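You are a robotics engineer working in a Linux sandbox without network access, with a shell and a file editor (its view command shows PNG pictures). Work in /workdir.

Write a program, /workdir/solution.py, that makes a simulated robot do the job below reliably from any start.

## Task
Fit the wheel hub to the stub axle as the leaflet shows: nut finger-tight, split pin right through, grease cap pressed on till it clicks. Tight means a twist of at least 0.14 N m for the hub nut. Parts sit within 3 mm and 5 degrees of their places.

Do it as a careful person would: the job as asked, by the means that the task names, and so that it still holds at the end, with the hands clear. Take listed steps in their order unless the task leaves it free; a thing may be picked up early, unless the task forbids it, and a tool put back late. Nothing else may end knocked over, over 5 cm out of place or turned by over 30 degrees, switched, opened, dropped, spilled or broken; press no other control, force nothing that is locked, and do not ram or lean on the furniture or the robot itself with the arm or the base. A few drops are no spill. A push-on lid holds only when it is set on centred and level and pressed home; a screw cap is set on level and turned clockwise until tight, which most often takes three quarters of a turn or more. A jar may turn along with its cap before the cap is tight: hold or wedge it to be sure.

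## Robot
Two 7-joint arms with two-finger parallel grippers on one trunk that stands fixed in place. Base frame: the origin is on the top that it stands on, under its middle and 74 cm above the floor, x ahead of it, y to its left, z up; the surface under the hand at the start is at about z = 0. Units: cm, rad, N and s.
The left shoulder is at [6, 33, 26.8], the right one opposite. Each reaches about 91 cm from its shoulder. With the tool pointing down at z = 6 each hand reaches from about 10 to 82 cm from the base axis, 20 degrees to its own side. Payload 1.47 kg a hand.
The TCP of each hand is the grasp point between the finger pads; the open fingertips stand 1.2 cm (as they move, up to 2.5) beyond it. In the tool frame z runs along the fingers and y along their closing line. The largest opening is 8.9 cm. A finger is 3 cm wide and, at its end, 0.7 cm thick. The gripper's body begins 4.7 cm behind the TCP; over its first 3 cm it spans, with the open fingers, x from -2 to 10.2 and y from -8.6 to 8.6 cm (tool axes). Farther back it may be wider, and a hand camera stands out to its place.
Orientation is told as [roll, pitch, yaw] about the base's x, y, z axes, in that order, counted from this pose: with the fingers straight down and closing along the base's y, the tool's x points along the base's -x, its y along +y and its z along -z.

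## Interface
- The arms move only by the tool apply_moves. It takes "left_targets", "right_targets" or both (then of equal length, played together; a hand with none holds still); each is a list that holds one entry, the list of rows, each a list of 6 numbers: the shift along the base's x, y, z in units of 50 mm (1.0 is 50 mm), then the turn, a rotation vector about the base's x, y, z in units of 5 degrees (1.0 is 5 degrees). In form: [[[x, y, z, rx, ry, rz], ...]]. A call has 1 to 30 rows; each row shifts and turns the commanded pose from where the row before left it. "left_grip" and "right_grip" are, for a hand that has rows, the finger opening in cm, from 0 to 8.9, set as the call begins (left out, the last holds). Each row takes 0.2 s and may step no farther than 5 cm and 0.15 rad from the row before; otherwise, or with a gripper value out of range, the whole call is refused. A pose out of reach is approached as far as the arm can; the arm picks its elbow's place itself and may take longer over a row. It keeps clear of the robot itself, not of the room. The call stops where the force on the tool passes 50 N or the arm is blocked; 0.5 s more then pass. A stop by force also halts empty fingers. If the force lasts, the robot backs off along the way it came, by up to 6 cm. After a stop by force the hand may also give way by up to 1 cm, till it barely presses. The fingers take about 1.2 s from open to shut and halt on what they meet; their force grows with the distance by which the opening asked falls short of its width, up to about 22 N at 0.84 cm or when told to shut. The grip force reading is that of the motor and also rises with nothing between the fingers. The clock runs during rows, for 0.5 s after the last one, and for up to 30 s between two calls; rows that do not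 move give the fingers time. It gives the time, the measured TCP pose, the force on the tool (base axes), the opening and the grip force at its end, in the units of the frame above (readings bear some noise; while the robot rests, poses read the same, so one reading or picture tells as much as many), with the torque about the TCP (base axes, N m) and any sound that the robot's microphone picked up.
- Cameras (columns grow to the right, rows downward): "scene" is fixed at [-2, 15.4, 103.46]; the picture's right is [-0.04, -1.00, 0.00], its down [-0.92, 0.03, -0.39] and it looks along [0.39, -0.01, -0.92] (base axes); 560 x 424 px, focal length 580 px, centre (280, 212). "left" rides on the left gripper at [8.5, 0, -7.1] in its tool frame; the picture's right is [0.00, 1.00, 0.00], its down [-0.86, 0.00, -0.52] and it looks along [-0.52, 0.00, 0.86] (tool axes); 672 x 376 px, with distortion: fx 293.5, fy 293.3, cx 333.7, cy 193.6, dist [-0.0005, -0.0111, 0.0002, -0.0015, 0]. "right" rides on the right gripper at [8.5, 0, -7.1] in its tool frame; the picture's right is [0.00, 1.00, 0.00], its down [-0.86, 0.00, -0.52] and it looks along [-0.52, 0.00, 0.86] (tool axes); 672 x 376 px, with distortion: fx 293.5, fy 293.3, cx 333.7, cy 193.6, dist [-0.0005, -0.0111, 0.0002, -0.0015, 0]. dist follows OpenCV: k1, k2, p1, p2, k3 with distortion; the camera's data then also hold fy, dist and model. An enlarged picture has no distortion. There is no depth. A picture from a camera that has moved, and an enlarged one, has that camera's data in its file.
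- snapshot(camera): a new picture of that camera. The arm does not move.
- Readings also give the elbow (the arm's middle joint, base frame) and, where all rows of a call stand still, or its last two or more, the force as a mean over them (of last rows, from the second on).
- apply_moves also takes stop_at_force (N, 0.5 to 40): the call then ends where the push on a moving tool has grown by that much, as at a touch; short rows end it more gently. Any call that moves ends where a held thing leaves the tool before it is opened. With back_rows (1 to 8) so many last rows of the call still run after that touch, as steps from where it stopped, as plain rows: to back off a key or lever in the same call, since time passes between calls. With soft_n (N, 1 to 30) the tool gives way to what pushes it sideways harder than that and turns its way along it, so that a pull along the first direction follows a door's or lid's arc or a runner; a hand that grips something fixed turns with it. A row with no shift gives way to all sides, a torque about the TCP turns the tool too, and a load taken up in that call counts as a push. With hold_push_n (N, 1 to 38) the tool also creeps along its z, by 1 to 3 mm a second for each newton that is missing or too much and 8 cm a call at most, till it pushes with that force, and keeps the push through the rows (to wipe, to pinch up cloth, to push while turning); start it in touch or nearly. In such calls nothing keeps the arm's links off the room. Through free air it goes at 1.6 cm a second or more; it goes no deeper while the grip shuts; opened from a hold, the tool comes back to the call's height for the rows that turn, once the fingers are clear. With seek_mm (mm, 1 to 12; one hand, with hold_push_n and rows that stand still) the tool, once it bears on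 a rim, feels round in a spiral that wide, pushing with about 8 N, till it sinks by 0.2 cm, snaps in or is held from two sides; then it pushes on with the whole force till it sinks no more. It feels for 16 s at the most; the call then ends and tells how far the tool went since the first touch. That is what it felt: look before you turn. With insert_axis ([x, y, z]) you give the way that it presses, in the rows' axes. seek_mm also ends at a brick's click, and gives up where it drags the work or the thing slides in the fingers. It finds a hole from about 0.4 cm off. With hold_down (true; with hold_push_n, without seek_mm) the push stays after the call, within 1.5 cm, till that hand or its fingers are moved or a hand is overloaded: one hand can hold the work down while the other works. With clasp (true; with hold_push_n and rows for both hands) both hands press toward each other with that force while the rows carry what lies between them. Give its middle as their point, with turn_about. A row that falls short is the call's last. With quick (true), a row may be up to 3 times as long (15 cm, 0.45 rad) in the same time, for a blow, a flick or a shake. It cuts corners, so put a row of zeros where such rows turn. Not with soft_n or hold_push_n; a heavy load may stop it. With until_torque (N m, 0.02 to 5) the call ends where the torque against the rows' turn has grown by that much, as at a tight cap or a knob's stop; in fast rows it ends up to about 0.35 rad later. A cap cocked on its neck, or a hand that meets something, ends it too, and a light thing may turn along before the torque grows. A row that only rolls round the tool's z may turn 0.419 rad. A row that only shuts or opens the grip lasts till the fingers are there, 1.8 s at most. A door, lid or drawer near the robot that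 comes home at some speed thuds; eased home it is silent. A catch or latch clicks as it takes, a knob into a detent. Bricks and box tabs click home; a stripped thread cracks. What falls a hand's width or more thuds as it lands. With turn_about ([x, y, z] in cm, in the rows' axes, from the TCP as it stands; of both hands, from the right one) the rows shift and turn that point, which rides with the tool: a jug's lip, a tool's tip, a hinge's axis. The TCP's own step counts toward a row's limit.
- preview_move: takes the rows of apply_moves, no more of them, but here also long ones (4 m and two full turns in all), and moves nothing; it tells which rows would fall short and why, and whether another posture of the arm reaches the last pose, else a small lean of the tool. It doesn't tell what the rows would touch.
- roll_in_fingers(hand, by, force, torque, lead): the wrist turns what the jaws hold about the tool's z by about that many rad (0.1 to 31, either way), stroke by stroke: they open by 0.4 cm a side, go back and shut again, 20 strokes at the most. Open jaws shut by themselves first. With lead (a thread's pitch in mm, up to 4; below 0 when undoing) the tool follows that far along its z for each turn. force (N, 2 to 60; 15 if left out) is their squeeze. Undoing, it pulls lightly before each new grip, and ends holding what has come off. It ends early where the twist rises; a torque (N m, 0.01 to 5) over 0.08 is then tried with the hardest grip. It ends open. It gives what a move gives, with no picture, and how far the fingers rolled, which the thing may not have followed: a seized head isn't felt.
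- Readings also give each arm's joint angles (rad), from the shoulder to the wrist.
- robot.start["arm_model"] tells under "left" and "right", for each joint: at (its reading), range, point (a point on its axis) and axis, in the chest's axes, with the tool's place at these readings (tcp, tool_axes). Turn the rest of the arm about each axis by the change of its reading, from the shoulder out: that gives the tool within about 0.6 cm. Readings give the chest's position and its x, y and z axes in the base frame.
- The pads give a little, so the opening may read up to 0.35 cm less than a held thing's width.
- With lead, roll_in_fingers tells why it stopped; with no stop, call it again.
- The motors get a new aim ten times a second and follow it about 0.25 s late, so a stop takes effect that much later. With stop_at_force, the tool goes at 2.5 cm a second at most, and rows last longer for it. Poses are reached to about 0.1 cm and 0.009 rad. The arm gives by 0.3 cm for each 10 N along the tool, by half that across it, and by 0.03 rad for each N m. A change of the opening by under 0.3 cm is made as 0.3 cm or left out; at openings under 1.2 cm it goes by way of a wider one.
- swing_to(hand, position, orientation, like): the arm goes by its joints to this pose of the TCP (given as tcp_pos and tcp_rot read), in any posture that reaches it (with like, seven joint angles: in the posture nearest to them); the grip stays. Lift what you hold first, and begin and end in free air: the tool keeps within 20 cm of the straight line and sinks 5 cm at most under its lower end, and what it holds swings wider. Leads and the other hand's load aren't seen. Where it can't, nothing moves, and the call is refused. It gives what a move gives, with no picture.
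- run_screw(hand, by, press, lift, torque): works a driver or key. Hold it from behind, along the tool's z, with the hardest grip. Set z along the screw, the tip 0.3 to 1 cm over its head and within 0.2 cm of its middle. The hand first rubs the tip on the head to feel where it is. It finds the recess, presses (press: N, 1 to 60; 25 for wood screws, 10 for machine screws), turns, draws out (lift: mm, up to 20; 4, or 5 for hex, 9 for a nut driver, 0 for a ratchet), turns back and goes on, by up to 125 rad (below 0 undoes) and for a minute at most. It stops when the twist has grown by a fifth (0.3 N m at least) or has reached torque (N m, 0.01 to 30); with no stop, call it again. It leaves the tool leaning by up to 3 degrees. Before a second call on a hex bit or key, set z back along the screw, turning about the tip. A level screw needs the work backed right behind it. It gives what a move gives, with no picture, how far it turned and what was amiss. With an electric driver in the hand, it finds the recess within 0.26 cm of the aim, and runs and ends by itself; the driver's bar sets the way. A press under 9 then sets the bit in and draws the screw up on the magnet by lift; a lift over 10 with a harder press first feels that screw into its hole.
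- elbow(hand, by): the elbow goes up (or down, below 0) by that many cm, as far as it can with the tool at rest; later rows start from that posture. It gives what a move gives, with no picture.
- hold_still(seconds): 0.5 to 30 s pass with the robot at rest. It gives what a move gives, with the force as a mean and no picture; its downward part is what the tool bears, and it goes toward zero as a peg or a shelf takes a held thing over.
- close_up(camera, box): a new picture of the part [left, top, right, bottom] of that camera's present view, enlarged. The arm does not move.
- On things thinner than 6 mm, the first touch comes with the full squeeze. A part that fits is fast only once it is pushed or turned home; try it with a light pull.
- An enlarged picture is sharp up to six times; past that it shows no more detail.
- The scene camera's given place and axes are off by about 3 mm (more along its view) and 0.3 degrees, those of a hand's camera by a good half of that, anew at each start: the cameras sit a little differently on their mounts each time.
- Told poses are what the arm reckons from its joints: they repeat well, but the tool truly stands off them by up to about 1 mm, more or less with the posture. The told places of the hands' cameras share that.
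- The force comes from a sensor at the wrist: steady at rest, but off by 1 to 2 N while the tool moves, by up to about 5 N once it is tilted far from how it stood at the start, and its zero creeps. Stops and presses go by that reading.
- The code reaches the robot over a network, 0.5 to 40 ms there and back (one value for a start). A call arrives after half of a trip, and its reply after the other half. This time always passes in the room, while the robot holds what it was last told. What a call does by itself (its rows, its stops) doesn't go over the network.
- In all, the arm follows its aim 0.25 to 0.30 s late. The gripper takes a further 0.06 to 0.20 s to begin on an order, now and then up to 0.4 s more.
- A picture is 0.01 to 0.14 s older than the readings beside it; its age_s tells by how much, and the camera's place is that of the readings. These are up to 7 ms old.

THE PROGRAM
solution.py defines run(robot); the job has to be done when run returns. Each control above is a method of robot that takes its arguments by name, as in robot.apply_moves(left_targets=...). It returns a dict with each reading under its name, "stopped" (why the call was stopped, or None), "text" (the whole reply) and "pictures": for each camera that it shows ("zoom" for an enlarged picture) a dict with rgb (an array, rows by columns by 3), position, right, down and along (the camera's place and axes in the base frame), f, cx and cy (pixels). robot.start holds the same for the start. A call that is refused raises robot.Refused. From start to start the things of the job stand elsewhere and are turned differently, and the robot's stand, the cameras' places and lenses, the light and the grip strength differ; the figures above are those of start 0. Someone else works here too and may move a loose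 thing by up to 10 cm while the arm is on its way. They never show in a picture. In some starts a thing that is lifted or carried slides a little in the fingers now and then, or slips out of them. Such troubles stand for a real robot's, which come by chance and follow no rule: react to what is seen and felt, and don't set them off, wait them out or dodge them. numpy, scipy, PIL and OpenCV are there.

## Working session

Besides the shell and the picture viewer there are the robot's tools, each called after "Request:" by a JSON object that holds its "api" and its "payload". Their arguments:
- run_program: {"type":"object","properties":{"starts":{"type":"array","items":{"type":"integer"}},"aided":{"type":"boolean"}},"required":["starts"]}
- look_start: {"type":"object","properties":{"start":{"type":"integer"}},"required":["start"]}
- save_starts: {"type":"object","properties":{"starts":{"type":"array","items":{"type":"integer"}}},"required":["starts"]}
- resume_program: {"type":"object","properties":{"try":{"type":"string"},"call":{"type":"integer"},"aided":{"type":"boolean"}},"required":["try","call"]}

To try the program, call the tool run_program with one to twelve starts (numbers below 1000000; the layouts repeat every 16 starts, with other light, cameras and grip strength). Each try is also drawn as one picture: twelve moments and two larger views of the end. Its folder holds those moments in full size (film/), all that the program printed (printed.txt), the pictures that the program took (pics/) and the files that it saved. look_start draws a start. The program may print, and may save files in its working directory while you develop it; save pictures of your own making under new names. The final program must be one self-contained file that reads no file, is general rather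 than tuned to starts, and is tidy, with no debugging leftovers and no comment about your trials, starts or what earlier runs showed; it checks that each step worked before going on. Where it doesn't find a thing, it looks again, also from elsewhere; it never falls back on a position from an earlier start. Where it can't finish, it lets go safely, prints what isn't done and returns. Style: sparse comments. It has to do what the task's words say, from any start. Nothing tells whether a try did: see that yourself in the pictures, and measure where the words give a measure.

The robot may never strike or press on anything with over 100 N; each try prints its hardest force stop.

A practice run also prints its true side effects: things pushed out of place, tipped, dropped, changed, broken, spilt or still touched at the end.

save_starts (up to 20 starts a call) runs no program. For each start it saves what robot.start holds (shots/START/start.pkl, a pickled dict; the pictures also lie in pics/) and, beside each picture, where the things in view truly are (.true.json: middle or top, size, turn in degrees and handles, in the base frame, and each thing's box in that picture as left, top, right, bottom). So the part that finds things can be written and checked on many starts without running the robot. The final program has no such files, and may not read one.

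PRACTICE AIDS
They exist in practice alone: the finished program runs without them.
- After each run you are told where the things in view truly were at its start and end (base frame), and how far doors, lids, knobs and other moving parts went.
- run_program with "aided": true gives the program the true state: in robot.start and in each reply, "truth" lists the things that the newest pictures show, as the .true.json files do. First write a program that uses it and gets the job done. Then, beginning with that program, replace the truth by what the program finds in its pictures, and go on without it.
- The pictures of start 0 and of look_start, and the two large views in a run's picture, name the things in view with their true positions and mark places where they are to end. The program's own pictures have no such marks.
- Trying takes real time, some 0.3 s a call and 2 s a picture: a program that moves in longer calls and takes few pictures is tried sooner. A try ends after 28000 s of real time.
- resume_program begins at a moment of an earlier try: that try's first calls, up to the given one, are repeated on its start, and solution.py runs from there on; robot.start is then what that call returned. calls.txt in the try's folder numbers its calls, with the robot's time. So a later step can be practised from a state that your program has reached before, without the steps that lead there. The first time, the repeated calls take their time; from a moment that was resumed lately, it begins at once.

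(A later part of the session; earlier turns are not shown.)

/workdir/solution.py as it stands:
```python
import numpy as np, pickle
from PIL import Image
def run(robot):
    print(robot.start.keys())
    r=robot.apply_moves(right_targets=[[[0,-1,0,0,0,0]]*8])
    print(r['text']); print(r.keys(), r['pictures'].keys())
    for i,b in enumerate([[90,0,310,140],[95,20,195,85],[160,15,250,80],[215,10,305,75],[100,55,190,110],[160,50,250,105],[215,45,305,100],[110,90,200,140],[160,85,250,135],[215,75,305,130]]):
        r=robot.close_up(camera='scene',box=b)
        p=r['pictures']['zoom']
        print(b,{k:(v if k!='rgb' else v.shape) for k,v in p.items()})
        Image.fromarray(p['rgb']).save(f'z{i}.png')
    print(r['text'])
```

Request:
{"api": "run_program", "payload": {"starts": [14], "aided": true}}

```text
start 14: the program ran to its end; ended at 3 s after 11 calls; force stops 1, the hardest at 56 N; side effects: none; picture: runs/002_start14/film.png
truly, at the start (base frame, cm): brown grease seal middle [21.5, 26.3, 0.4], turned -40.0 degrees; large taper bearing middle [67.8, 35.9, 0.8], turned 151.0 degrees; black bearing spacer middle [45.2, 34.3, 1.1], turned -121.0 degrees; wheel hub middle [53.0, 27.4, 2.7], turned 133.0 degrees; small taper bearing middle [25.9, 46.2, 0.7], turned 32.0 degrees; thrust washer middle [20.2, 12.2, 1.5], turned -139.0 degrees; slotted nut lock middle [39.4, 14.4, 0.9], turned -54.0 degrees; orange centring ring middle [19.5, -19.7, 0.5], turned 62.0 degrees; grease cap middle [32.8, 8.3, 1.9], turned -87.0 degrees; leaflet middle [55.0, 3.2, 13.3], turned -133.0 degrees; ribbed parts rest middle [17.7, 10.0, 0.7], turned -139.0 degrees
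truly, at the end (base frame, cm): brown grease seal middle [21.5, 26.3, 0.4], turned -40.0 degrees; large taper bearing middle [67.8, 35.9, 0.8], turned 151.0 degrees; black bearing spacer middle [45.2, 34.3, 1.1], turned -121.0 degrees; wheel hub middle [53.0, 27.4, 2.7], turned 133.0 degrees; small taper bearing middle [25.9, 46.2, 0.7], turned 32.0 degrees; thrust washer middle [20.2, 12.2, 1.5], turned -139.0 degrees; slotted nut lock middle [39.4, 14.4, 0.9], turned -54.0 degrees; orange centring ring middle [19.5, -19.7, 0.5], turned 62.0 degrees; grease cap middle [32.8, 8.3, 1.9], turned -87.0 degrees
,  35.08, 115.2 ]), 'right': array([-0.7745, -0.6326,  0.    ]), 'down': array([-0.6202,  0.7594, -0.1967]), 'along': array([ 0.1244, -0.1523, -0.9805]), 'f': 2741.0, 'cx': 1036.0, 'cy': 1105.2, 'age_s': 0.028, 'rgb': (424, 560, 3)}
[160, 15, 250, 80] {'position': array([  7.87,  35.08, 115.2 ]), 'right': array([-0.7745, -0.6326,  0.    ]), 'down': array([-0.6202,  0.7594, -0.1967]), 'along': array([ 0.1244, -0.1523, -0.9805]), 'f': 3045.5, 'cx': 746.7, 'cy': 1235.6, 'age_s': 0.038, 'rgb': (424, 560, 3)}
[215, 10, 305, 75] {'position': array([  7.87,  35.08, 115.2 ]), 'right': array([-0.7745, -0.6326,  0.    ]), 'down': array([-0.6202,  0.7594, -0.1967]), 'along': array([ 0.1244, -0.1523, -0.9805]), 'f': 3045.5, 'cx': 404.4, 'cy': 1266.7, 'age_s': 0.015, 'rgb': (424, 560, 3)}
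[100, 55, 190, 110] {'position': array([  7.87,  35.08, 115.2 ]), 'right': array([-0.7745, -0.6326,  0.    ]), 'down': array([-0.6202,  0.7594, -0.1967]), 'along': array([ 0.1244, -0.1523, -0.9805]), 'f': 3045.5, 'cx': 1120.0, 'cy': 1017.8, 'age_s': 0.025, 'rgb': (424, 560, 3)}
[160, 50, 250, 105] {'position': array([  7.87,  35.08, 115.2 ]), 'right': array([-0.7745, -0.6326,  0.    ]), 'down': array([-0.6202,  0.7594, -0.1967]), 'along': array([ 0.1244, -0.1523, -0.9805]), 'f': 3045.5, 'cx': 746.7, 'cy': 1048.9, 'age_s': 0.035, 'rgb': (424, 560, 3)}
[215, 45, 305, 100] {'position': array([  7.87,  35.08, 115.2 ]), 'right': array([-0.7745, -0.6326,  0.    ]), 'down': array([-0.6202,  0.7594, -0.1967]), 'along': array([ 0.1244, -0.1523, -0.9805]), 'f': 3045.5, 'cx': 404.4, 'cy': 1080.0, 'age_s': 0.022, 'rgb': (424, 560, 3)}
[110, 90, 200, 140] {'position': array([  7.87,  35.08, 115.2 ]), 'right': array([-0.7745, -0.6326,  0.    ]), 'down': array([-0.6202,  0.7594, -0.1967]), 'along': array([ 0.1244, -0.1523, -0.9805]), 'f': 3045.5, 'cx': 1057.8, 'cy': 815.6, 'age_s': 0.032, 'rgb': (424, 560, 3)}
[160, 85, 250, 135] {'position': array([  7.87,  35.08, 115.2 ]), 'right': array([-0.7745, -0.6326,  0.    ]), 'down': array([-0.6202,  0.7594, -0.1967]), 'along': array([ 0.1244, -0.1523, -0.9805]), 'f': 3045.5, 'cx': 746.7, 'cy': 846.7, 'age_s': 0.042, 'rgb': (424, 560, 3)}
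[215, 75, 305, 130] {'position': array([  7.87,  35.08, 115.2 ]), 'right': array([-0.7745, -0.6326,  0.    ]), 'down': array([-0.6202,  0.7594, -0.1967]), 'along': array([ 0.1244, -0.1523, -0.9805]), 'f': 3045.5, 'cx': 404.4, 'cy': 893.3, 'age_s': 0.019, 'rgb': (424, 560, 3)}
6.22 times; it has an f, cx and cy of its own
```

```bash
cd /workdir; ls -R runs/002_start14 | head -70; head -c 2500 runs/002_start14/printed.txt; cat runs/002_start14/calls.txt
```

```text
runs/002_start14:
calls.txt
film
film.png
pics
printed.txt
solution.py
z0.png
z1.png
z2.png
z3.png
z4.png
z5.png
z6.png
z7.png
z8.png
z9.png

runs/002_start14/film:
00_0s.png
01_0s.png
02_0s.png
03_0s.png
04_0s.png
05_0s.png
06_3s.png
07_3s.png
08_3s.png
09_3s.png
10_3s.png
11_3s.png

runs/002_start14/pics:
000_left.json
000_left.png
000_right.json
000_right.png
000_scene.json
000_scene.png
002_zoom.json
002_zoom.png
003_zoom.json
003_zoom.png
004_zoom.json
004_zoom.png
005_zoom.json
005_zoom.png
006_zoom.json
006_zoom.png
007_zoom.json
007_zoom.png
008_zoom.json
008_zoom.png
009_zoom.json
009_zoom.png
010_zoom.json
010_zoom.png
011_zoom.json
011_zoom.png
dict_keys(['stopped', 'text', 'time_s', 'left_tcp_pos', 'left_tcp_rot', 'left_ft_force', 'left_moment', 'left_opening', 'left_finger_force', 'left_joint angles', 'left_elbow', 'right_tcp_pos', 'right_tcp_rot', 'right_ft_force', 'right_moment', 'right_opening', 'right_finger_force', 'right_joint angles', 'right_elbow', 'chest position', 'chest axes', 'truth', 'pictures', 'arm_model'])
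time_s: 2.2
left_tcp_pos: [30.28, 45.17, 41.7]
left_tcp_rot: [-0.002, 0.001, 0.0]
left_ft_force: [-0.1, 0.6, 0.1]
left_moment: [-0.08, -0.02, 0.0]
left_opening: 8.89
left_finger_force: 0.1
left_joint angles: [-0.834, -0.654, 0.215, 2.047, 0.133, 1.74, 2.501]
left_elbow: [-2.38, 22.01, 53.21]
right_tcp_pos: [38.67, -30.22, 34.0]
right_tcp_rot: [-0.038, -0.023, 0.026]
right_ft_force: [-1.0, 1.1, 0.3]
right_moment: [-0.07, -0.08, -0.02]
right_opening: 8.42
right_finger_force: 2.0
right_joint angles: [0.176, -0.529, -0.047, 2.213, -0.065, 1.438, -3.023]
right_elbow: [-4.0, -35.08, 54.81]
right joints allow a turn about the tool's z of: [6.283, -1.396]
chest position: [-0.02, -0.02, 26.81]
chest axes: [[1.0, -0.0001, 0.0], [0.0001, 1.0, 0.0], [0.0, 0.0, 1.0]]
stops so far: 1, the hardest at 56 N
stopped in row 8 (right hand): the force on the tool passed its limit at 56 N (the readings are from after the stop); the commanded pose is now the measured one
dict_keys(['stopped', 'text', 'time_s', 'left_tcp_pos', 'left_tcp_rot', 'left_ft_force', 'left_moment', 'left_opening', 'left_finger_force', 'left_joint angles', 'left_elbow', 'right_tcp_pos', 'right_tcp_rot', 'right_ft_force', 'right_moment', 'right_opening', 'right_finger_force', 'right_joint angles', 'right_elbow', "right joints allow a turn about the tool's z of", 'chest position', 'chest axes', 'stops so far', 'stopped in row 8 (right hand)', 'truth', 'pictures']) dict_keys([])
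[90, 0, 310, 140] {'position': array([  7.87,  35.08, 115.2 ]), 'right': array([-0.7745, -0.6326,  0.    ]), 'down': array([-0.6202,  0.7594, -0.1967]), 'along': array([ 0.1244, -0.1523, -0.9805]), 'f': 1245.9, 'cx': 483.6, 'cy': 539.6, 'age_s': 0.027, 'rgb': (424, 560, 3)}
[95, 20, 195, 85] {'position': array([  7.87,  35.08, 115.2 ]), 'right': array([-0.7745, -0.6326,  0.    ]), 'down': array([-0.6202,  0.7594, -0.1967]), 'along': array([ 0.1244, -0.1523, -0.9805]), 'f': 2741.0, 'cx': 1036.0, 'cy': 1105.2, 'age_s': 0.028, 'rgb': (424, 560, 3)}
[160, 15, 250, 80] {'position': array([  7.87,  35.08, 115.2 ]), 'right': array([-0.7745, -0.6326,  0.    ]), 1 2.2 s apply_moves
2 2.2 s close_up
3 2.3 s close_up
4 2.4 s close_up
5 2.5 s close_up
6 2.7 s close_up
7 2.8 s close_up
8 2.9 s close_up
9 3.0 s close_up
10 3.1 s close_up
11 3.2 s close_up
```

View /workdir/runs/002_start14/film.png

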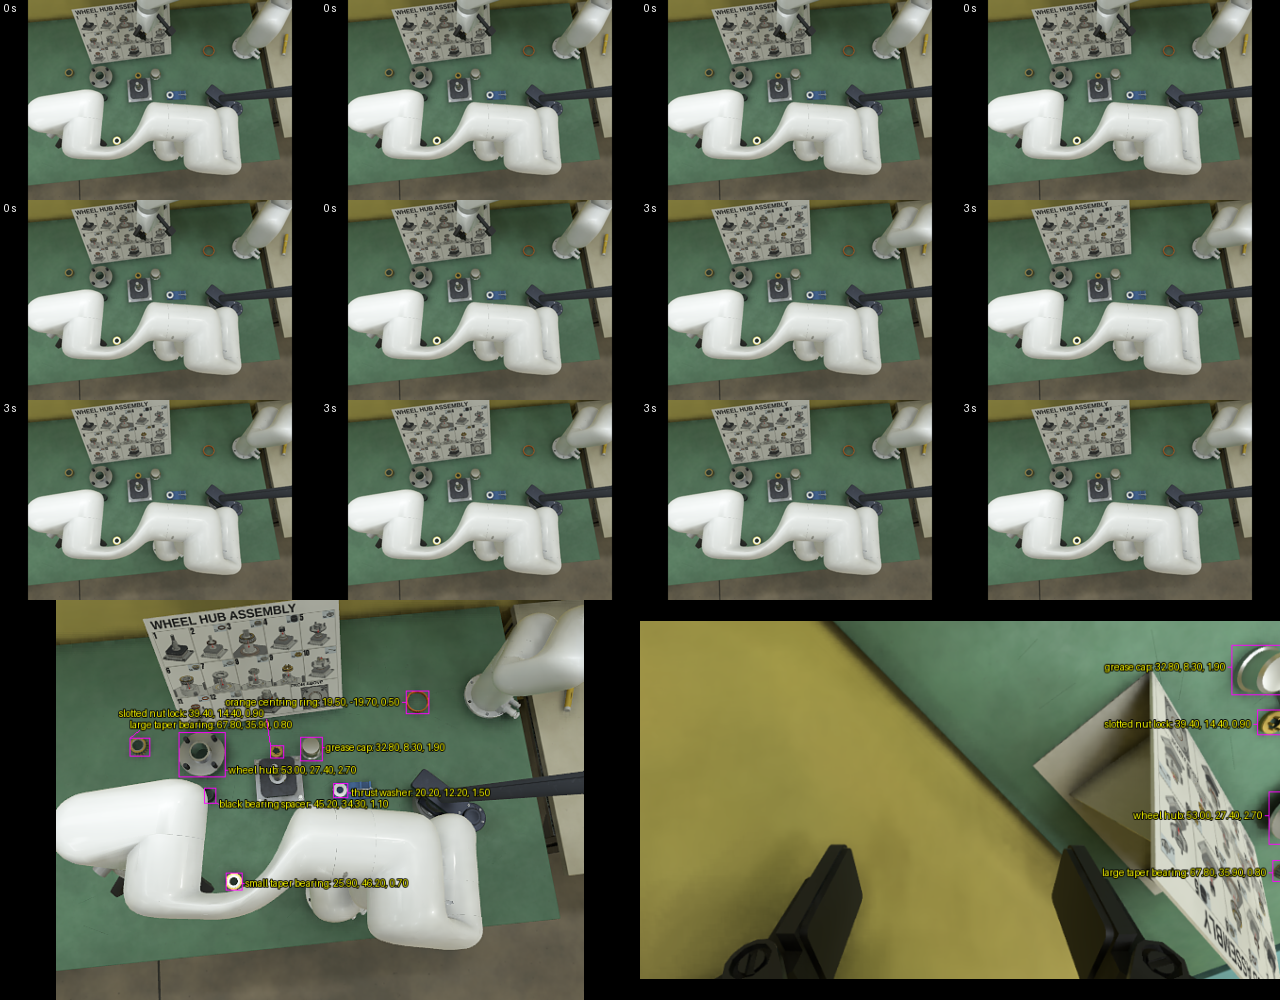

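```bash
cd /workdir/runs/002_start14; python3 -c "
from PIL import Image
W=Image.new('RGB',(1680,1272))
for i in range(9): W.paste(Image.open(f'z{i+1}.png'),((i%3)*560,(i//3)*424))
W.save('/workdir/tmp/leaf.png')
"
```

```text
(no output)
```

View /workdir/tmp/leaf.png

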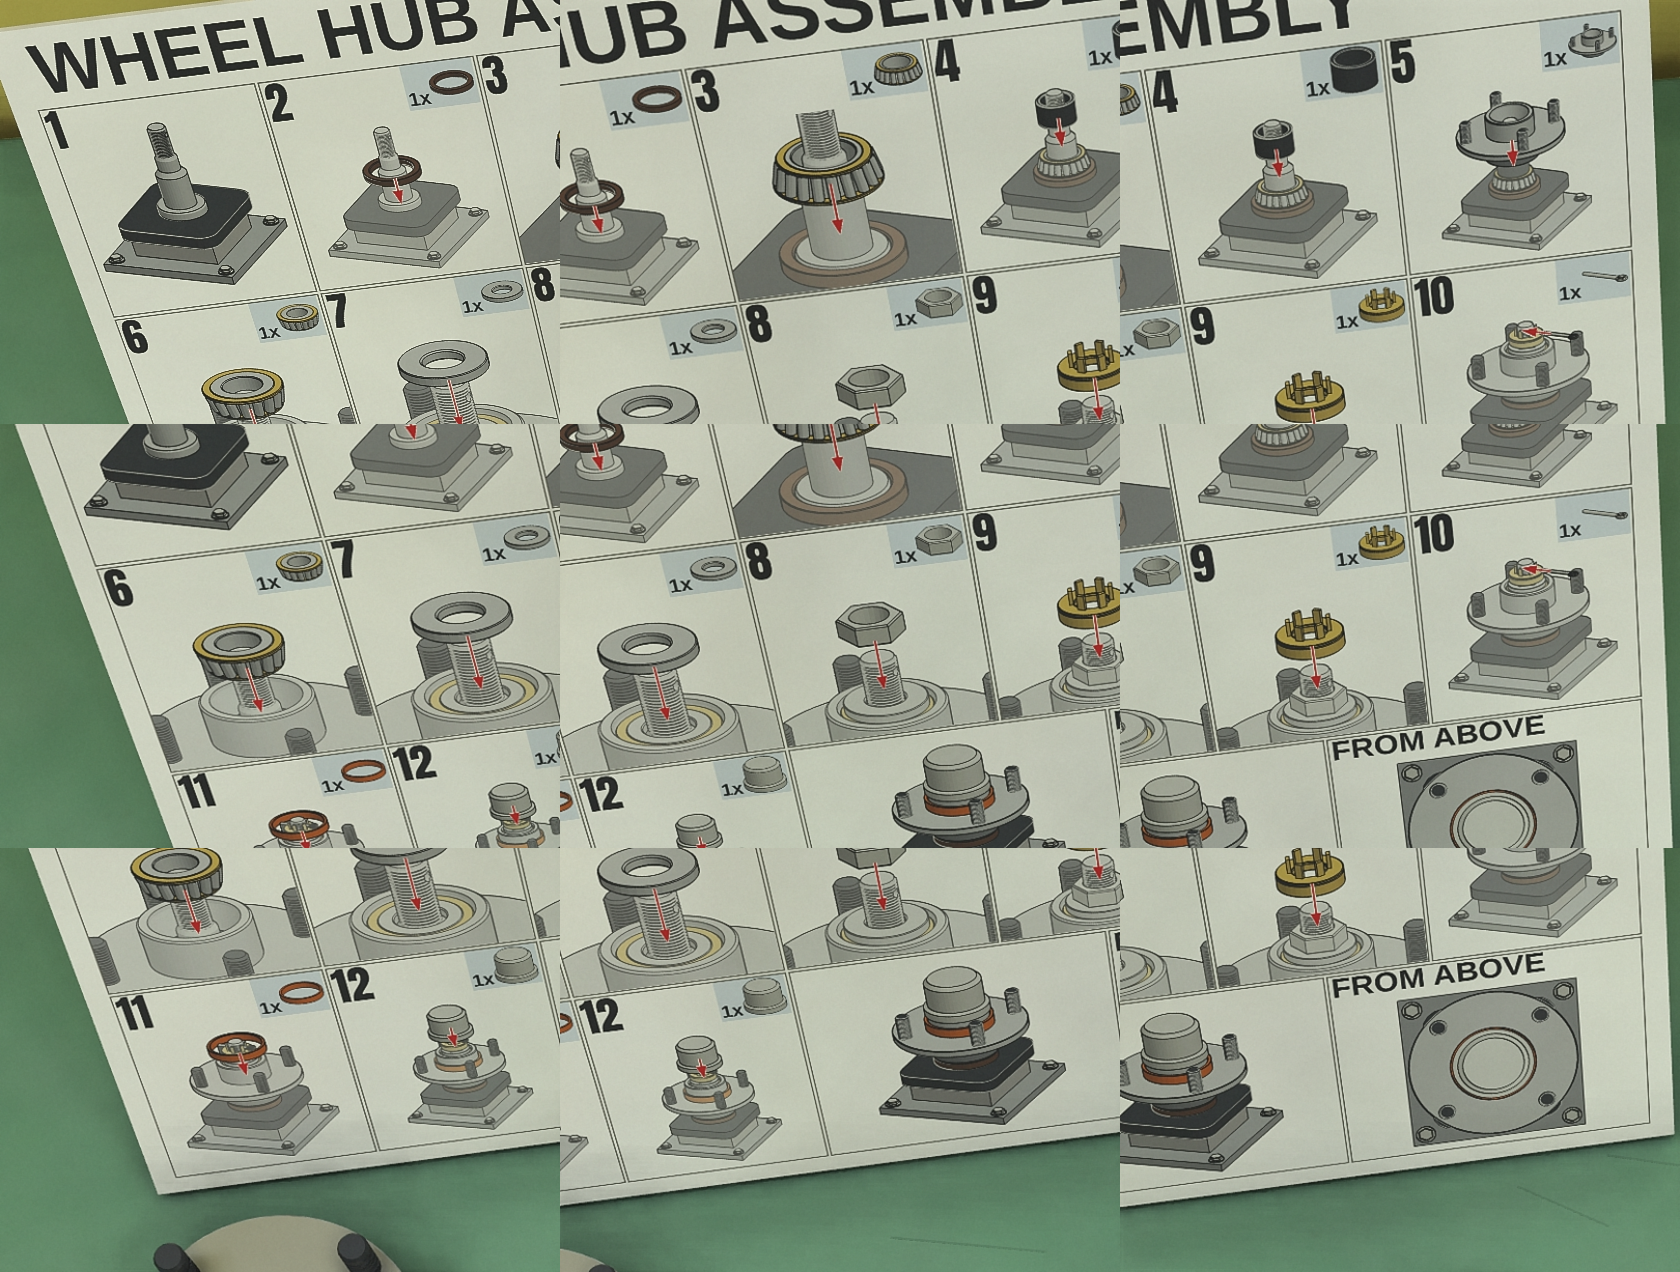

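```bash
cd /workdir; mkdir -p dev; cat > dev/lib0.py <<'EOF'
import numpy as np, pickle, cv2, time
from PIL import Image
from scipy.spatial.transform import Rotation as Rot
R0=np.diag([-1.,1,-1])
def rot(yaw,pitch=0.,roll=0.):
    return Rot.from_euler('xyz',[roll,pitch,yaw]).as_matrix()@R0
class B:
    def __init__(s,robot):
        s.r=robot; s.last=robot.start; s.n=0
    def pose(s,h):
        return np.array(s.last[h+'_tcp_pos']),Rot.from_euler('xyz',s.last[h+'_tcp_rot']).as_matrix()@R0
    def rows(s,h,rows,grip=None,**k):
        a={h+'_targets':[[list(map(float,r)) for r in rows]]}
        if grip is not None: a[h+'_grip']=float(grip)
        s.last=s.r.apply_moves(**a,**k)
        return s.last
    def go(s,h,p=None,R=None,grip=None,step=3.,fix=0,still=0,**k):
        p0,Ra=s.pose(h)
        d=np.zeros(3) if p is None else np.array(p)-p0
        w=np.zeros(3) if R is None else Rot.from_matrix(R@Ra.T).as_rotvec()
        n=int(max(1,np.ceil(np.linalg.norm(d)/step),np.ceil(np.linalg.norm(w)/.14)))
        row=np.r_[d/5/n,w/np.radians(5)/n]
        rows=[row]*n+[np.zeros(6)]*still
        while rows:
            r=s.rows(h,rows[:30],grip,**k); rows=rows[30:]
            if r['stopped']: print('STOP',r['stopped']); return r
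        if fix: return s.go(h,p,R,fix=fix-1)
        return r
    def rel(s,h,d,**k):
        return s.go(h,s.pose(h)[0]+np.array(d),**k)
    def show(s,h,tag=''):
        r=s.last
        print(tag,r['time_s'],'p',r[h+'_tcp_pos'],'r',r[h+'_tcp_rot'],'F',r[h+'_ft_force'],'M',r[h+'_moment'],'o',r[h+'_opening'],r[h+'_finger_force'])
        L=r['text'].split('\n')
        for l in L:
            if not l.startswith(('time_s','left_','right_','chest','right joints','left joints','truth')): print('      |',l[:400])
    def snap(s,cam,name=None):
        r=s.r.snapshot(camera=cam); p=r['pictures'][cam]
        if name: s.save(p,name)
        return p
    def save(s,p,name):
        Image.fromarray(p['rgb']).save(name+'.png'); pickle.dump((p,{k:v for k,v in s.last.items() if k not in('pictures',)}),open(name+'.pkl','wb'))
    def campose(s,h):
        p,R=s.pose(h)
        return p+R@np.array([8.5,0,-7.1]),R@np.array([[0,1,0],[-.856,0,-.517],[-.517,0,.856]]).T
    def zoom(s,h,P,half,name=None):
        c,M=s.campose(h); q=M.T@(np.array(P)-c)
        u,v=333.7+293.5*q[0]/q[2],193.6+293.5*q[1]/q[2]
        hv=max(293.5*half/q[2],31.4); hu=hv*672/376
        box=[max(0,u-hu),max(0,v-hv),min(672,u+hu),min(376,v+hv)]
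        r=s.r.close_up(camera=h,box=[int(round(b)) for b in box]); p=r['pictures']['zoom']
        if name: s.save(p,name)
        return p
def proj(p,P):
    q=(np.asarray(P,float)-p['position'])@np.array([p['right'],p['down'],p['along']]).T
    return np.stack([p['cx']+p['f']*q[...,0]/q[...,2],p['cy']+p.get('fy',p['f'])*q[...,1]/q[...,2]],-1)
def back(p,uv,z):
    uv=np.asarray(uv,float)
    d=((uv[...,0:1]-p['cx'])/p['f'])*p['right']+((uv[...,1:2]-p['cy'])/p.get('fy',p['f']))*p['down']+p['along']
    return p['position']+d*((z-p['position'][2])/d[...,2:3])
EOF
python3 - <<'EOF'
import sys; sys.path.insert(0,'dev')
from lib0 import *
d=pickle.load(open('shots/0/start.pkl','rb'))
p=d['pictures']
for z in (8,9,10,11,12,13):
    print(z,back(p['scene'],[287,226],z),back(p['right'],[410,61],z))
EOF
```

```text
8 [36.09941383 12.82192049  8.        ] [34.54097133 13.89138293  8.        ]
9 [35.70029992 12.8489274   9.        ] [34.42192318 13.65330238  9.        ]
10 [35.30118601 12.87593431 10.        ] [34.30287503 13.41522182 10.        ]
11 [34.9020721  12.90294122 11.        ] [34.18382688 13.17714126 11.        ]
12 [34.50295819 12.92994813 12.        ] [34.06477872 12.93906071 12.        ]
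13 [34.10384428 12.95695504 13.        ] [33.94573057 12.70098015 13.        ]
```

```bash
cd /workdir; cat > dev/e1.py <<'EOF'
def run(robot):
    b=B(robot); h='right'
    A=np.array([34.2,12.9,0])
    T={t['name']:np.array(t['centre']) for t in robot.start['truth']['things']} if isinstance(robot.start['truth'],dict) else {t['name']:np.array(t['centre']) for t in robot.start['truth']}
    print(robot.start['truth'])
    b.go('left',[25,62,40])
    def look(P,yaw,back,zc,name,halves,pitch=0):
        R=rot(yaw,pitch)
        cam=np.array([P[0]-back*np.cos(yaw),P[1]-back*np.sin(yaw),zc])
        b.go(h,cam-R@np.array([8.5,0,-7.1]),R,fix=1); b.show(h,name)
        for i,(z,hf) in enumerate(halves): b.zoom(h,[P[0],P[1],z],hf,f'{name}_{i}')
    b.go(h,[32,10,25])
    for i,yaw in enumerate([0,.8,1.57]):
        look(A,yaw,14,23,f'axle{i}',[(7,8),(10.5,2.2)])
    look(A,0.8,0,28,'axletop',[(11,8),(11,2)],pitch=.3)
    for n,k in [('grease cap','cap'),('slotted nut lock','lock'),('hub nut','nut'),('thrust washer','washer'),('split pin','pin'),('black bearing spacer','spacer'),('brown grease seal','seal')]:
        P=T[n]
        b.rel(h,[0,0,24-b.pose(h)[0][2]])
        yaw=.8
        look(P,yaw,0,24,k+'top',[(P[2],3.3 if k in('cap','seal') else 2.2)],pitch=.3)
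        if k in('lock','nut','pin','washer','cap'):
            look(P,yaw,12,14,k+'side',[(P[2],3.3 if k in('cap','seal') else 2.2)])
EOF
cat dev/lib0.py dev/e1.py > solution.py
```

```text
(no output)
```

Request:
{"api": "run_program", "payload": {"starts": [0], "aided": true}}

```text
start 0: the program ran to its end; ended at 57 s after 59 calls; force stops 0; side effects: pressed on wall east with the arm or base; picture: runs/003_start0/film.png
truly, at the start (base frame, cm): brown grease seal middle [30.3, 34.1, 0.4], turned -131.0 degrees; large taper bearing middle [57.2, 23.3, 0.8], turned 108.0 degrees; black bearing spacer middle [37.2, 23.3, 1.1], turned 34.0 degrees; wheel hub middle [47.9, 13.7, 2.7], turned 133.0 degrees; small taper bearing middle [46.4, 41.8, 0.7], turned -117.0 degrees; thrust washer middle [30.2, -6.7, 1.5], turned -117.0 degrees; slotted nut lock middle [18.1, 12.1, 0.9], turned 91.0 degrees; split pin middle [27.4, -12.2, 1.5], turned -117.0 degrees; orange centring ring middle [12.4, 19.0, 0.5], turned -136.0 degrees; hub nut middle [12.6, 6.0, 0.5], turned -91.0 degrees; grease cap middle [26.4, 5.5, 1.9], turned -73.0 degrees; leaflet middle [60.0, -0.7, 13.3], turned -140.0 degrees; ribbed parts rest middle [28.7, -9.6, 0.7], turned -117.0 degrees
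truly, at the end (base frame, cm): brown grease seal middle [30.3, 34.1, 0.4], turned -131.0 degrees; large taper bearing middle [57.2, 23.3, 0.8], turned 108.0 degrees; black bearing spacer middle [37.2, 23.3, 1.1], turned 34.0 degrees; wheel hub middle [47.9, 13.7, 2.7], turned 133.0 degrees; small taper bearing middle [46.4, 41.8, 0.7], turned -117.0 degrees; thrust washer middle [30.2, -6.7, 1.5], turned -117.0 degrees; slotted nut lock middle [18.1, 12.1, 0.9], turned 91.0 degrees; split pin middle [27.4, -12.2, 1.5], turned -117.0 degrees; orange centring ring middle [12.4, 19.0, 0.5], turned -136.0 degrees; hub nut middle [12.6, 6.0, 0.5], turned -91.0 degrees; grease cap middle [26.4, 5.5, 1.9], turned -73.0 degrees; leaflet middle [60.0, -0.7, 13.3], turned -140.0 degrees; ribbed parts rest middle [28.7, -9.6, 0.7], turned -117.0 degrees
.001, 0.794] F [-0.1, 0.0, 0.4] M [0.0, -0.02, 0.0] o 8.88 0.0
locktop 26.2 p [22.41, 16.41, 14.74] r [0.004, 0.29, 0.798] F [0.1, 0.1, 0.4] M [0.0, -0.01, 0.01] o 8.88 0.1
lockside 28.7 p [15.71, 9.6, 6.85] r [0.004, -0.002, 0.805] F [-0.1, -0.1, 0.2] M [0.02, -0.01, 0.0] o 8.88 0.0
nuttop 32.7 p [16.8, 10.26, 14.77] r [0.0, 0.298, 0.798] F [-0.4, -0.1, 0.4] M [0.02, -0.07, 0.01] o 8.88 0.0
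nutside 35.2 p [10.16, 3.54, 6.96] r [0.0, 0.002, 0.797] F [0.0, -0.1, 0.2] M [0.02, 0.0, 0.0] o 8.88 0.0
washertop 40.2 p [34.37, -2.35, 14.8] r [-0.007, 0.298, 0.796] F [0.0, 0.0, 0.1] M [0.0, 0.0, 0.0] o 8.88 0.0
STOP stopped in row 5 (right hand): the arm was blocked (forearm on something outside); the commanded pose is now the measured one
washerside 42.6 p [31.02, -5.52, 10.95] r [-0.002, 0.138, 0.806] F [-0.5, -1.1, 0.6] M [0.06, -0.09, -0.01] o 8.88 0.1
      | the right forearm leant on something, up to 168 N
      | hardest press of base, trunk or arm so far: 159 N
      | stops so far: 1
      | stopped in row 5 (right hand): the arm was blocked (forearm on something outside); the commanded pose is now the measured one
pintop 46.4 p [31.65, -7.94, 14.8] r [0.002, 0.299, 0.796] F [-0.1, -0.1, 0.5] M [0.03, -0.03, 0.01] o 8.88 0.1
      | hardest press of base, trunk or arm so far: 159 N
      | stops so far: 1
STOP stopped in row 3 (right hand): the arm was blocked (forearm on something outside); the commanded pose is now the measured one
pinside 49.0 p [30.63, -8.25, 13.86] r [0.019, 0.244, 0.803] F [-0.4, 0.5, 0.6] M [-0.02, -0.05, 0.02] o 8.88 0.1
      | the right forearm leant on something, up to 255 N
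      | hardest press of base, trunk or arm so far: 247 N
      | stops so far: 2
      | stopped in row 3 (right hand): the arm was blocked (forearm on something outside); the commanded pose is now the measured one
spacertop 54.1 p [39.33, 20.86, 16.5] r [0.007, 0.29, 0.796] F [0.0, -0.2, 0.2] M [0.03, -0.02, 0.0] o 8.88 0.1
      | right hand out of reach, approached as far as the arm can: row 1 (row 1: the arm is stretched; short by 2.4 cm and 0.0 rad)
      | hardest press of base, trunk or arm so far: 247 N
      | stops so far: 2
sealtop 57.1 p [39.0, 21.01, 17.97] r [0.011, 0.278, 0.796] F [-0.1, -0.2, 0.3] M [0.04, -0.02, 0.0] o 8.88 0.0
      | right hand out of reach, approached as far as the arm can: row 1 (row 1: the arm is stretched; short by 2.5 cm and 0.0 rad)
      | hardest press of base, trunk or arm so far: 247 N
      | stops so far: 2
```

```bash
cd /workdir; cat > dev/mont.py <<'EOF'
import sys
from PIL import Image, ImageDraw
out=sys.argv[1]; n=int(sys.argv[2]); fs=sys.argv[3:]
sc=1.0
if '@' in out: out,sc=out.split('@'); sc=float(sc)
ims=[Image.open(f).convert('RGB') for f in fs]
if sc!=1: ims=[i.resize((int(i.width*sc),int(i.height*sc)),Image.LANCZOS) for i in ims]
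w=max(i.width for i in ims); h=max(i.height for i in ims)
W=Image.new('RGB',(w*n,h*((len(ims)+n-1)//n)))
for k,(i,f) in enumerate(zip(ims,fs)):
    ImageDraw.Draw(i).text((2,2),f.split('/')[-1][:-4],fill=(255,255,0))
    W.paste(i,((k%n)*w,(k//n)*h))
W.save('/workdir/tmp/'+out+'.png')
EOF
cd runs/003_start0; python3 ../../dev/mont.py a 2 axle0_0.png axle0_1.png axle1_0.png axle1_1.png axle2_0.png axle2_1.png axletop_0.png axletop_1.png;  python3 ../../dev/mont.py b 2 captop_0.png capside_0.png locktop_0.png lockside_0.png nuttop_0.png nutside_0.png washertop_0.png pintop_0.png; head -12 printed.txt | cut -c1-600
```

```text
[{'name': 'brown grease seal', 'centre': [30.3, 34.1, 0.4], 'size': [5.6, 5.6, 0.7], 'yaw': -131.0, 'tilt': 0, 'foot_top_z': [0.0, 0.7]}, {'name': 'large taper bearing', 'centre': [57.2, 23.3, 0.8], 'size': [4.9, 4.9, 1.5], 'yaw': 108.0, 'tilt': 0, 'foot_top_z': [0.0, 1.5]}, {'name': 'black bearing spacer', 'centre': [37.2, 23.3, 1.1], 'size': [3.4, 3.4, 2.3], 'yaw': 34.0, 'tilt': 0, 'foot_top_z': [0.0, 2.3]}, {'name': 'wheel hub', 'centre': [47.9, 13.7, 2.7], 'size': [11.6, 11.6, 5.4], 'yaw': 133.0, 'tilt': 0, 'foot_top_z': [0.0, 5.4]}, {'name': 'small taper bearing', 'centre': [46.4, 41.8, 0
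axle0 5.6 p [28.68, 12.88, 15.88] r [0.0, 0.0, 0.0] F [-0.1, -0.1, 0.2] M [0.03, -0.01, 0.0] o 8.88 0.0
axle1 8.4 p [30.42, 8.99, 15.97] r [0.002, -0.002, 0.798] F [-0.1, 0.1, 0.0] M [-0.03, -0.02, 0.0] o 8.88 0.0
axle2 12.9 p [34.33, 7.34, 15.93] r [-0.002, -0.002, 1.569] F [-0.1, 0.0, 0.4] M [0.0, -0.01, 0.0] o 8.88 0.0
axletop 15.7 p [38.45, 17.25, 18.72] r [-0.002, 0.295, 0.796] F [0.1, 0.1, 0.6] M [0.0, -0.02, 0.0] o 8.88 0.1
captop 19.2 p [30.64, 9.79, 14.65] r [-0.002, 0.3, 0.797] F [0.1, 0.1, 0.2] M [-0.01, 0.01, 0.0] o 8.88 0.0
capside 21.7 p [24.03, 2.99, 6.82] r [0.004, -0.001, 0.794] F [-0.1, 0.0, 0.4] M [0.0, -0.02, 0.0] o 8.88 0.0
locktop 26.2 p [22.41, 16.41, 14.74] r [0.004, 0.29, 0.798] F [0.1, 0.1, 0.4] M [0.0, -0.01, 0.01] o 8.88 0.1
lockside 28.7 p [15.71, 9.6, 6.85] r [0.004, -0.002, 0.805] F [-0.1, -0.1, 0.2] M [0.02, -0.01, 0.0] o 8.88 0.0
nuttop 32.7 p [16.8, 10.26, 14.77] r [0.0, 0.298, 0.798] F [-0.4, -0.1, 0.4] M [0.02, -0.07, 0.01] o 8.88 0.0
nutside 35.2 p [10.16, 3.54, 6.96] r [0.0, 0.002, 0.797] F [0.0, -0.1, 0.2] M [0.02, 0.0, 0.0] o 8.88 0.0
washertop 40.2 p [34.37, -2.35, 14.8] r [-0.007, 0.298, 0.796] F [0.0, 0.0, 0.1] M [0.0, 0.0, 0.0] o 8.88 0.0
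```

View /workdir/tmp/a.png

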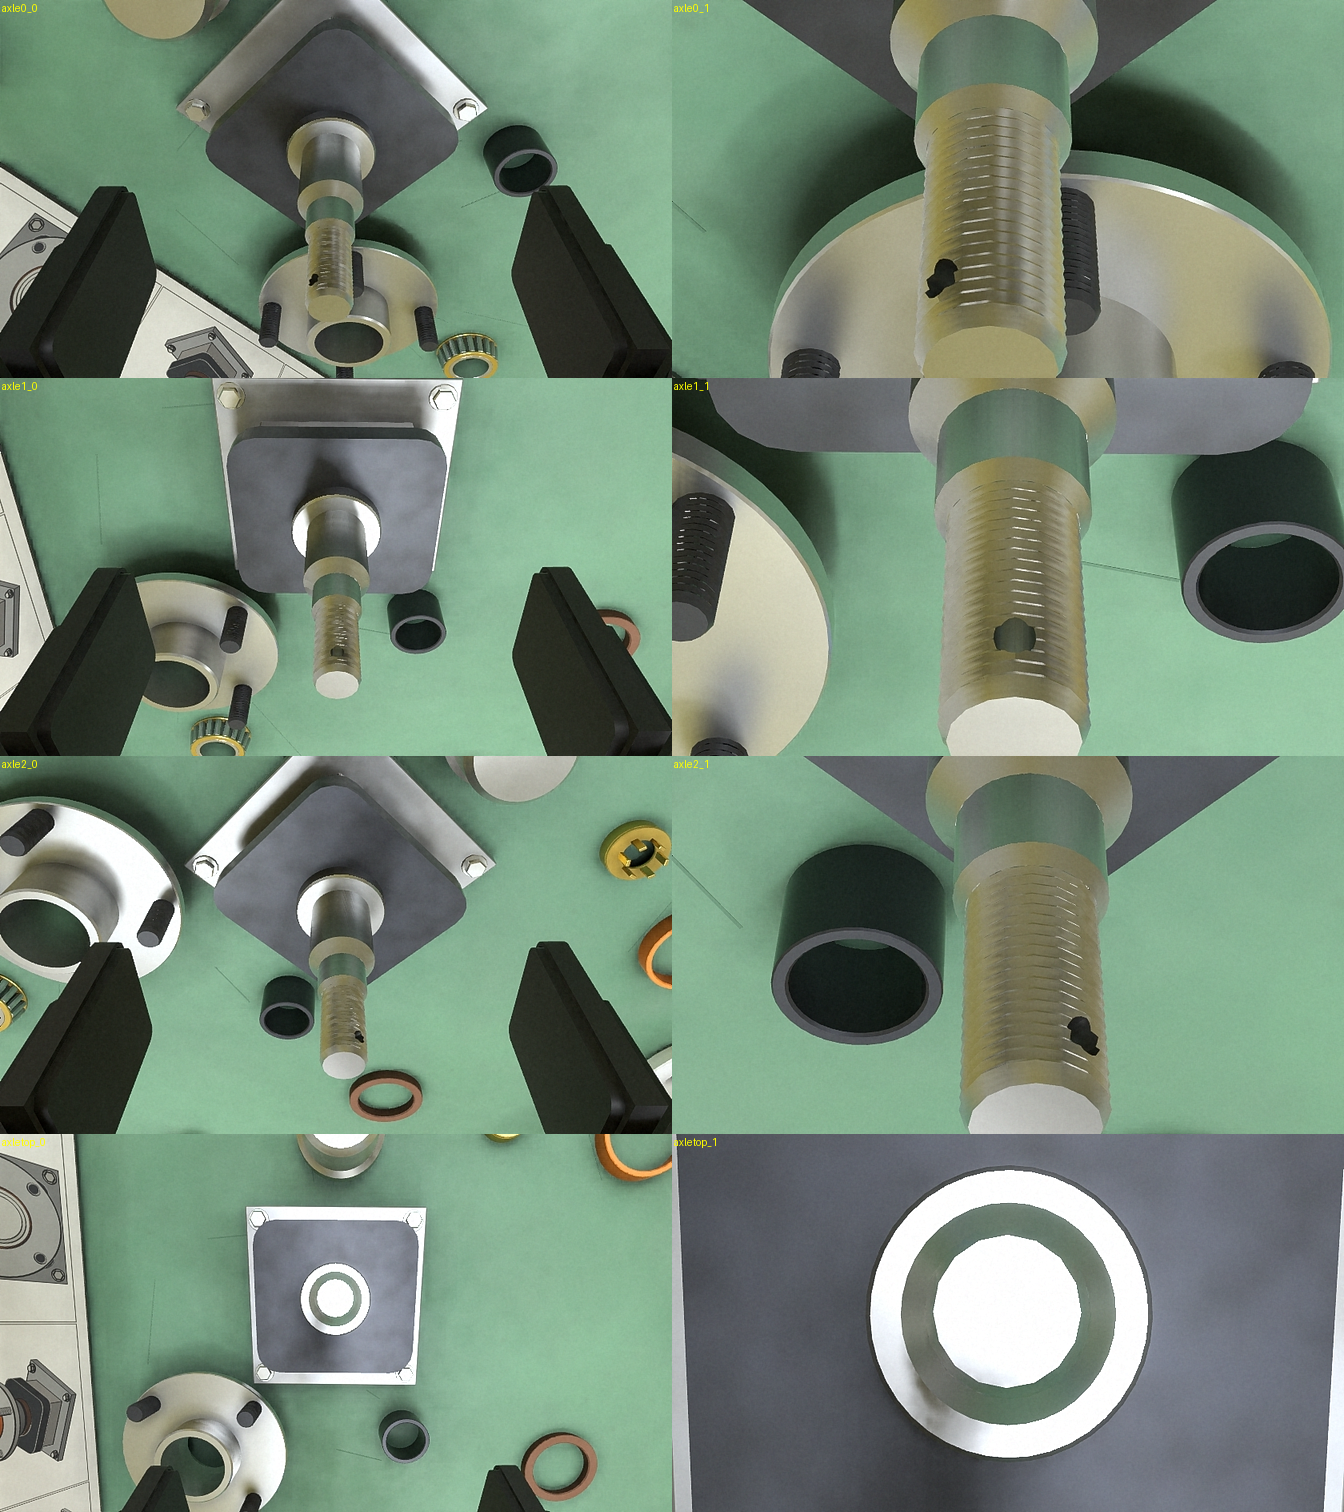

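View /workdir/tmp/b.png

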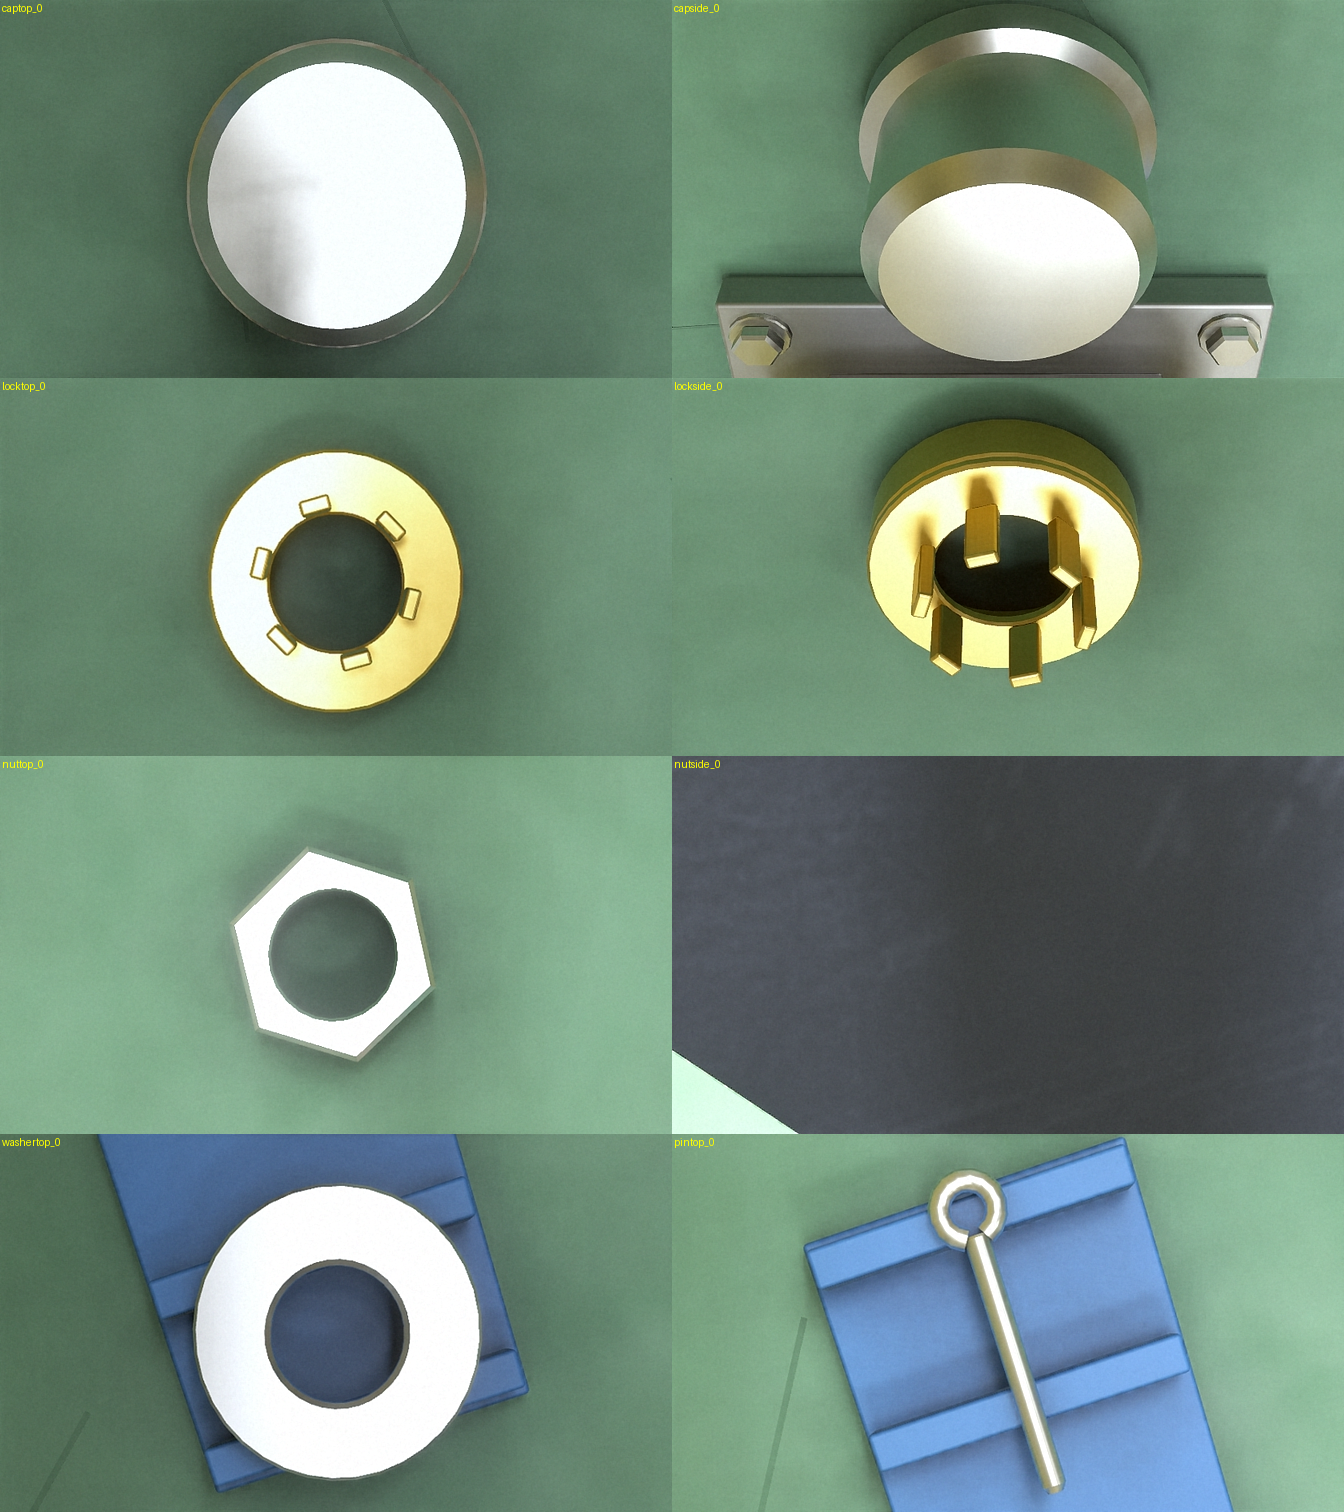

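```bash
cd /workdir; cat > tmp/m1.py <<'EOF'
import sys; sys.path.insert(0,'dev')
from lib0 import *
L=lambda n: pickle.load(open(f'runs/003_start0/{n}.pkl','rb'))[0]
def ray(p,uv):
    d=((uv[0]-p['cx'])/p['f'])*p['right']+((uv[1]-p['cy'])/p['f'])*p['down']+p['along']; return p['position'],d/np.linalg.norm(d)
def tri(obs):
    A=0;b=0
    for p,uv in obs:
        o,d=ray(p,uv); M=np.eye(3)-np.outer(d,d); A=A+M;b=b+M@o
    X=np.linalg.solve(A,b)
    return X,[np.round(proj(p,X)-uv,1) for p,uv in obs]
a0,a1,a2,t0,t1=L('axle0_0'),L('axle1_0'),L('axle2_0'),L('axletop_0'),L('axletop_1')
print('top',tri([(a0,(329,306)),(a1,(336,684-378)),(a2,(344,1065-756)),(t1,(335,177))]))
print('seat',tri([(a0,(331,152)),(a1,(336,528-378)),(a2,(340,908-756)),(t1,(338,178))]))
print('bolt',tri([(a0,(197,109)),(a1,(229,397-378)),(t0,(257,1218-1134))]))
print('bolt',tri([(a1,(444,397-378)),(a2,(476,864-756)),(t0,(415,1220-1134))]))
print('corner',tri([(a0,(177,107)),(t0,(247,1207-1134))]))
print('hole',tri([(L('axle0_1'),(941-672,277)),(L('axle1_1'),(1014-672,635-378)),(L('axle2_1'),(1083-672,1035-756))]))
for n in ['axletop_1','axletop_0','captop_0','locktop_0','nuttop_0','washertop_0','pintop_0','axle1_1','axle1_0','lockside_0','capside_0']:
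    p=L(n); print(n,p['f'],p['position'],p['rgb'].shape)
EOF
python3 tmp/m1.py
```

```text
top (array([33.98914868, 12.90338171, 13.01515894]), [array([0.8, 1.5]), array([ 0.5, -0.3]), array([-1.7, -1.1]), array([ 3.5, -5.9])])
seat (array([33.96606568, 12.88919638,  4.76688298]), [array([ 0. , -0.4]), array([-0.3,  0.4]), array([-0.3,  0. ]), array([ 0.4, -0.9])])
bolt (array([34.06079057,  5.71459783,  1.03528476]), [array([-0.1,  1.4]), array([-0.1, -1.6]), array([0.8, 0.5])])
bolt (array([26.73249494, 12.9354883 ,  0.93855247]), [array([ 0.7, -1.3]), array([-1.6,  1.1]), array([-0.2, -0.7])])
corner (array([34.05232193,  4.60615142,  0.70076241]), [array([ 0.8, -0. ]), array([-0.5, -0.6])])
hole (array([33.43878197, 12.36730855, 12.36394975]), [array([0.2, 0.9]), array([ 0.4, -0.4]), array([-0.2, -0.5])])
axletop_1 1535.5 [34.14 13.04 27.97] (378, 672, 3)
axletop_0 379.8 [34.22 13.05 28.01] (378, 672, 3)
captop_0 1213.3 [26.45  5.61 24.  ] (378, 672, 3)
locktop_0 1752.5 [18.16 12.14 24.01] (378, 672, 3)
nuttop_0 1754.9 [12.62  6.09 24.07] (378, 672, 3)
washertop_0 1754.9 [30.12 -6.5  24.11] (378, 672, 3)
pintop_0 1754.9 [ 27.46 -12.12  24.13] (378, 672, 3)
axle1_1 1535.5 [24.5   3.05 23.07] (378, 672, 3)
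axle1_0 489.7 [24.51  3.05 23.07] (378, 672, 3)
lockside_0 1475.3 [ 9.85  3.56 13.94] (378, 672, 3)
capside_0 933.8 [18.07 -2.99 13.97] (378, 672, 3)
```

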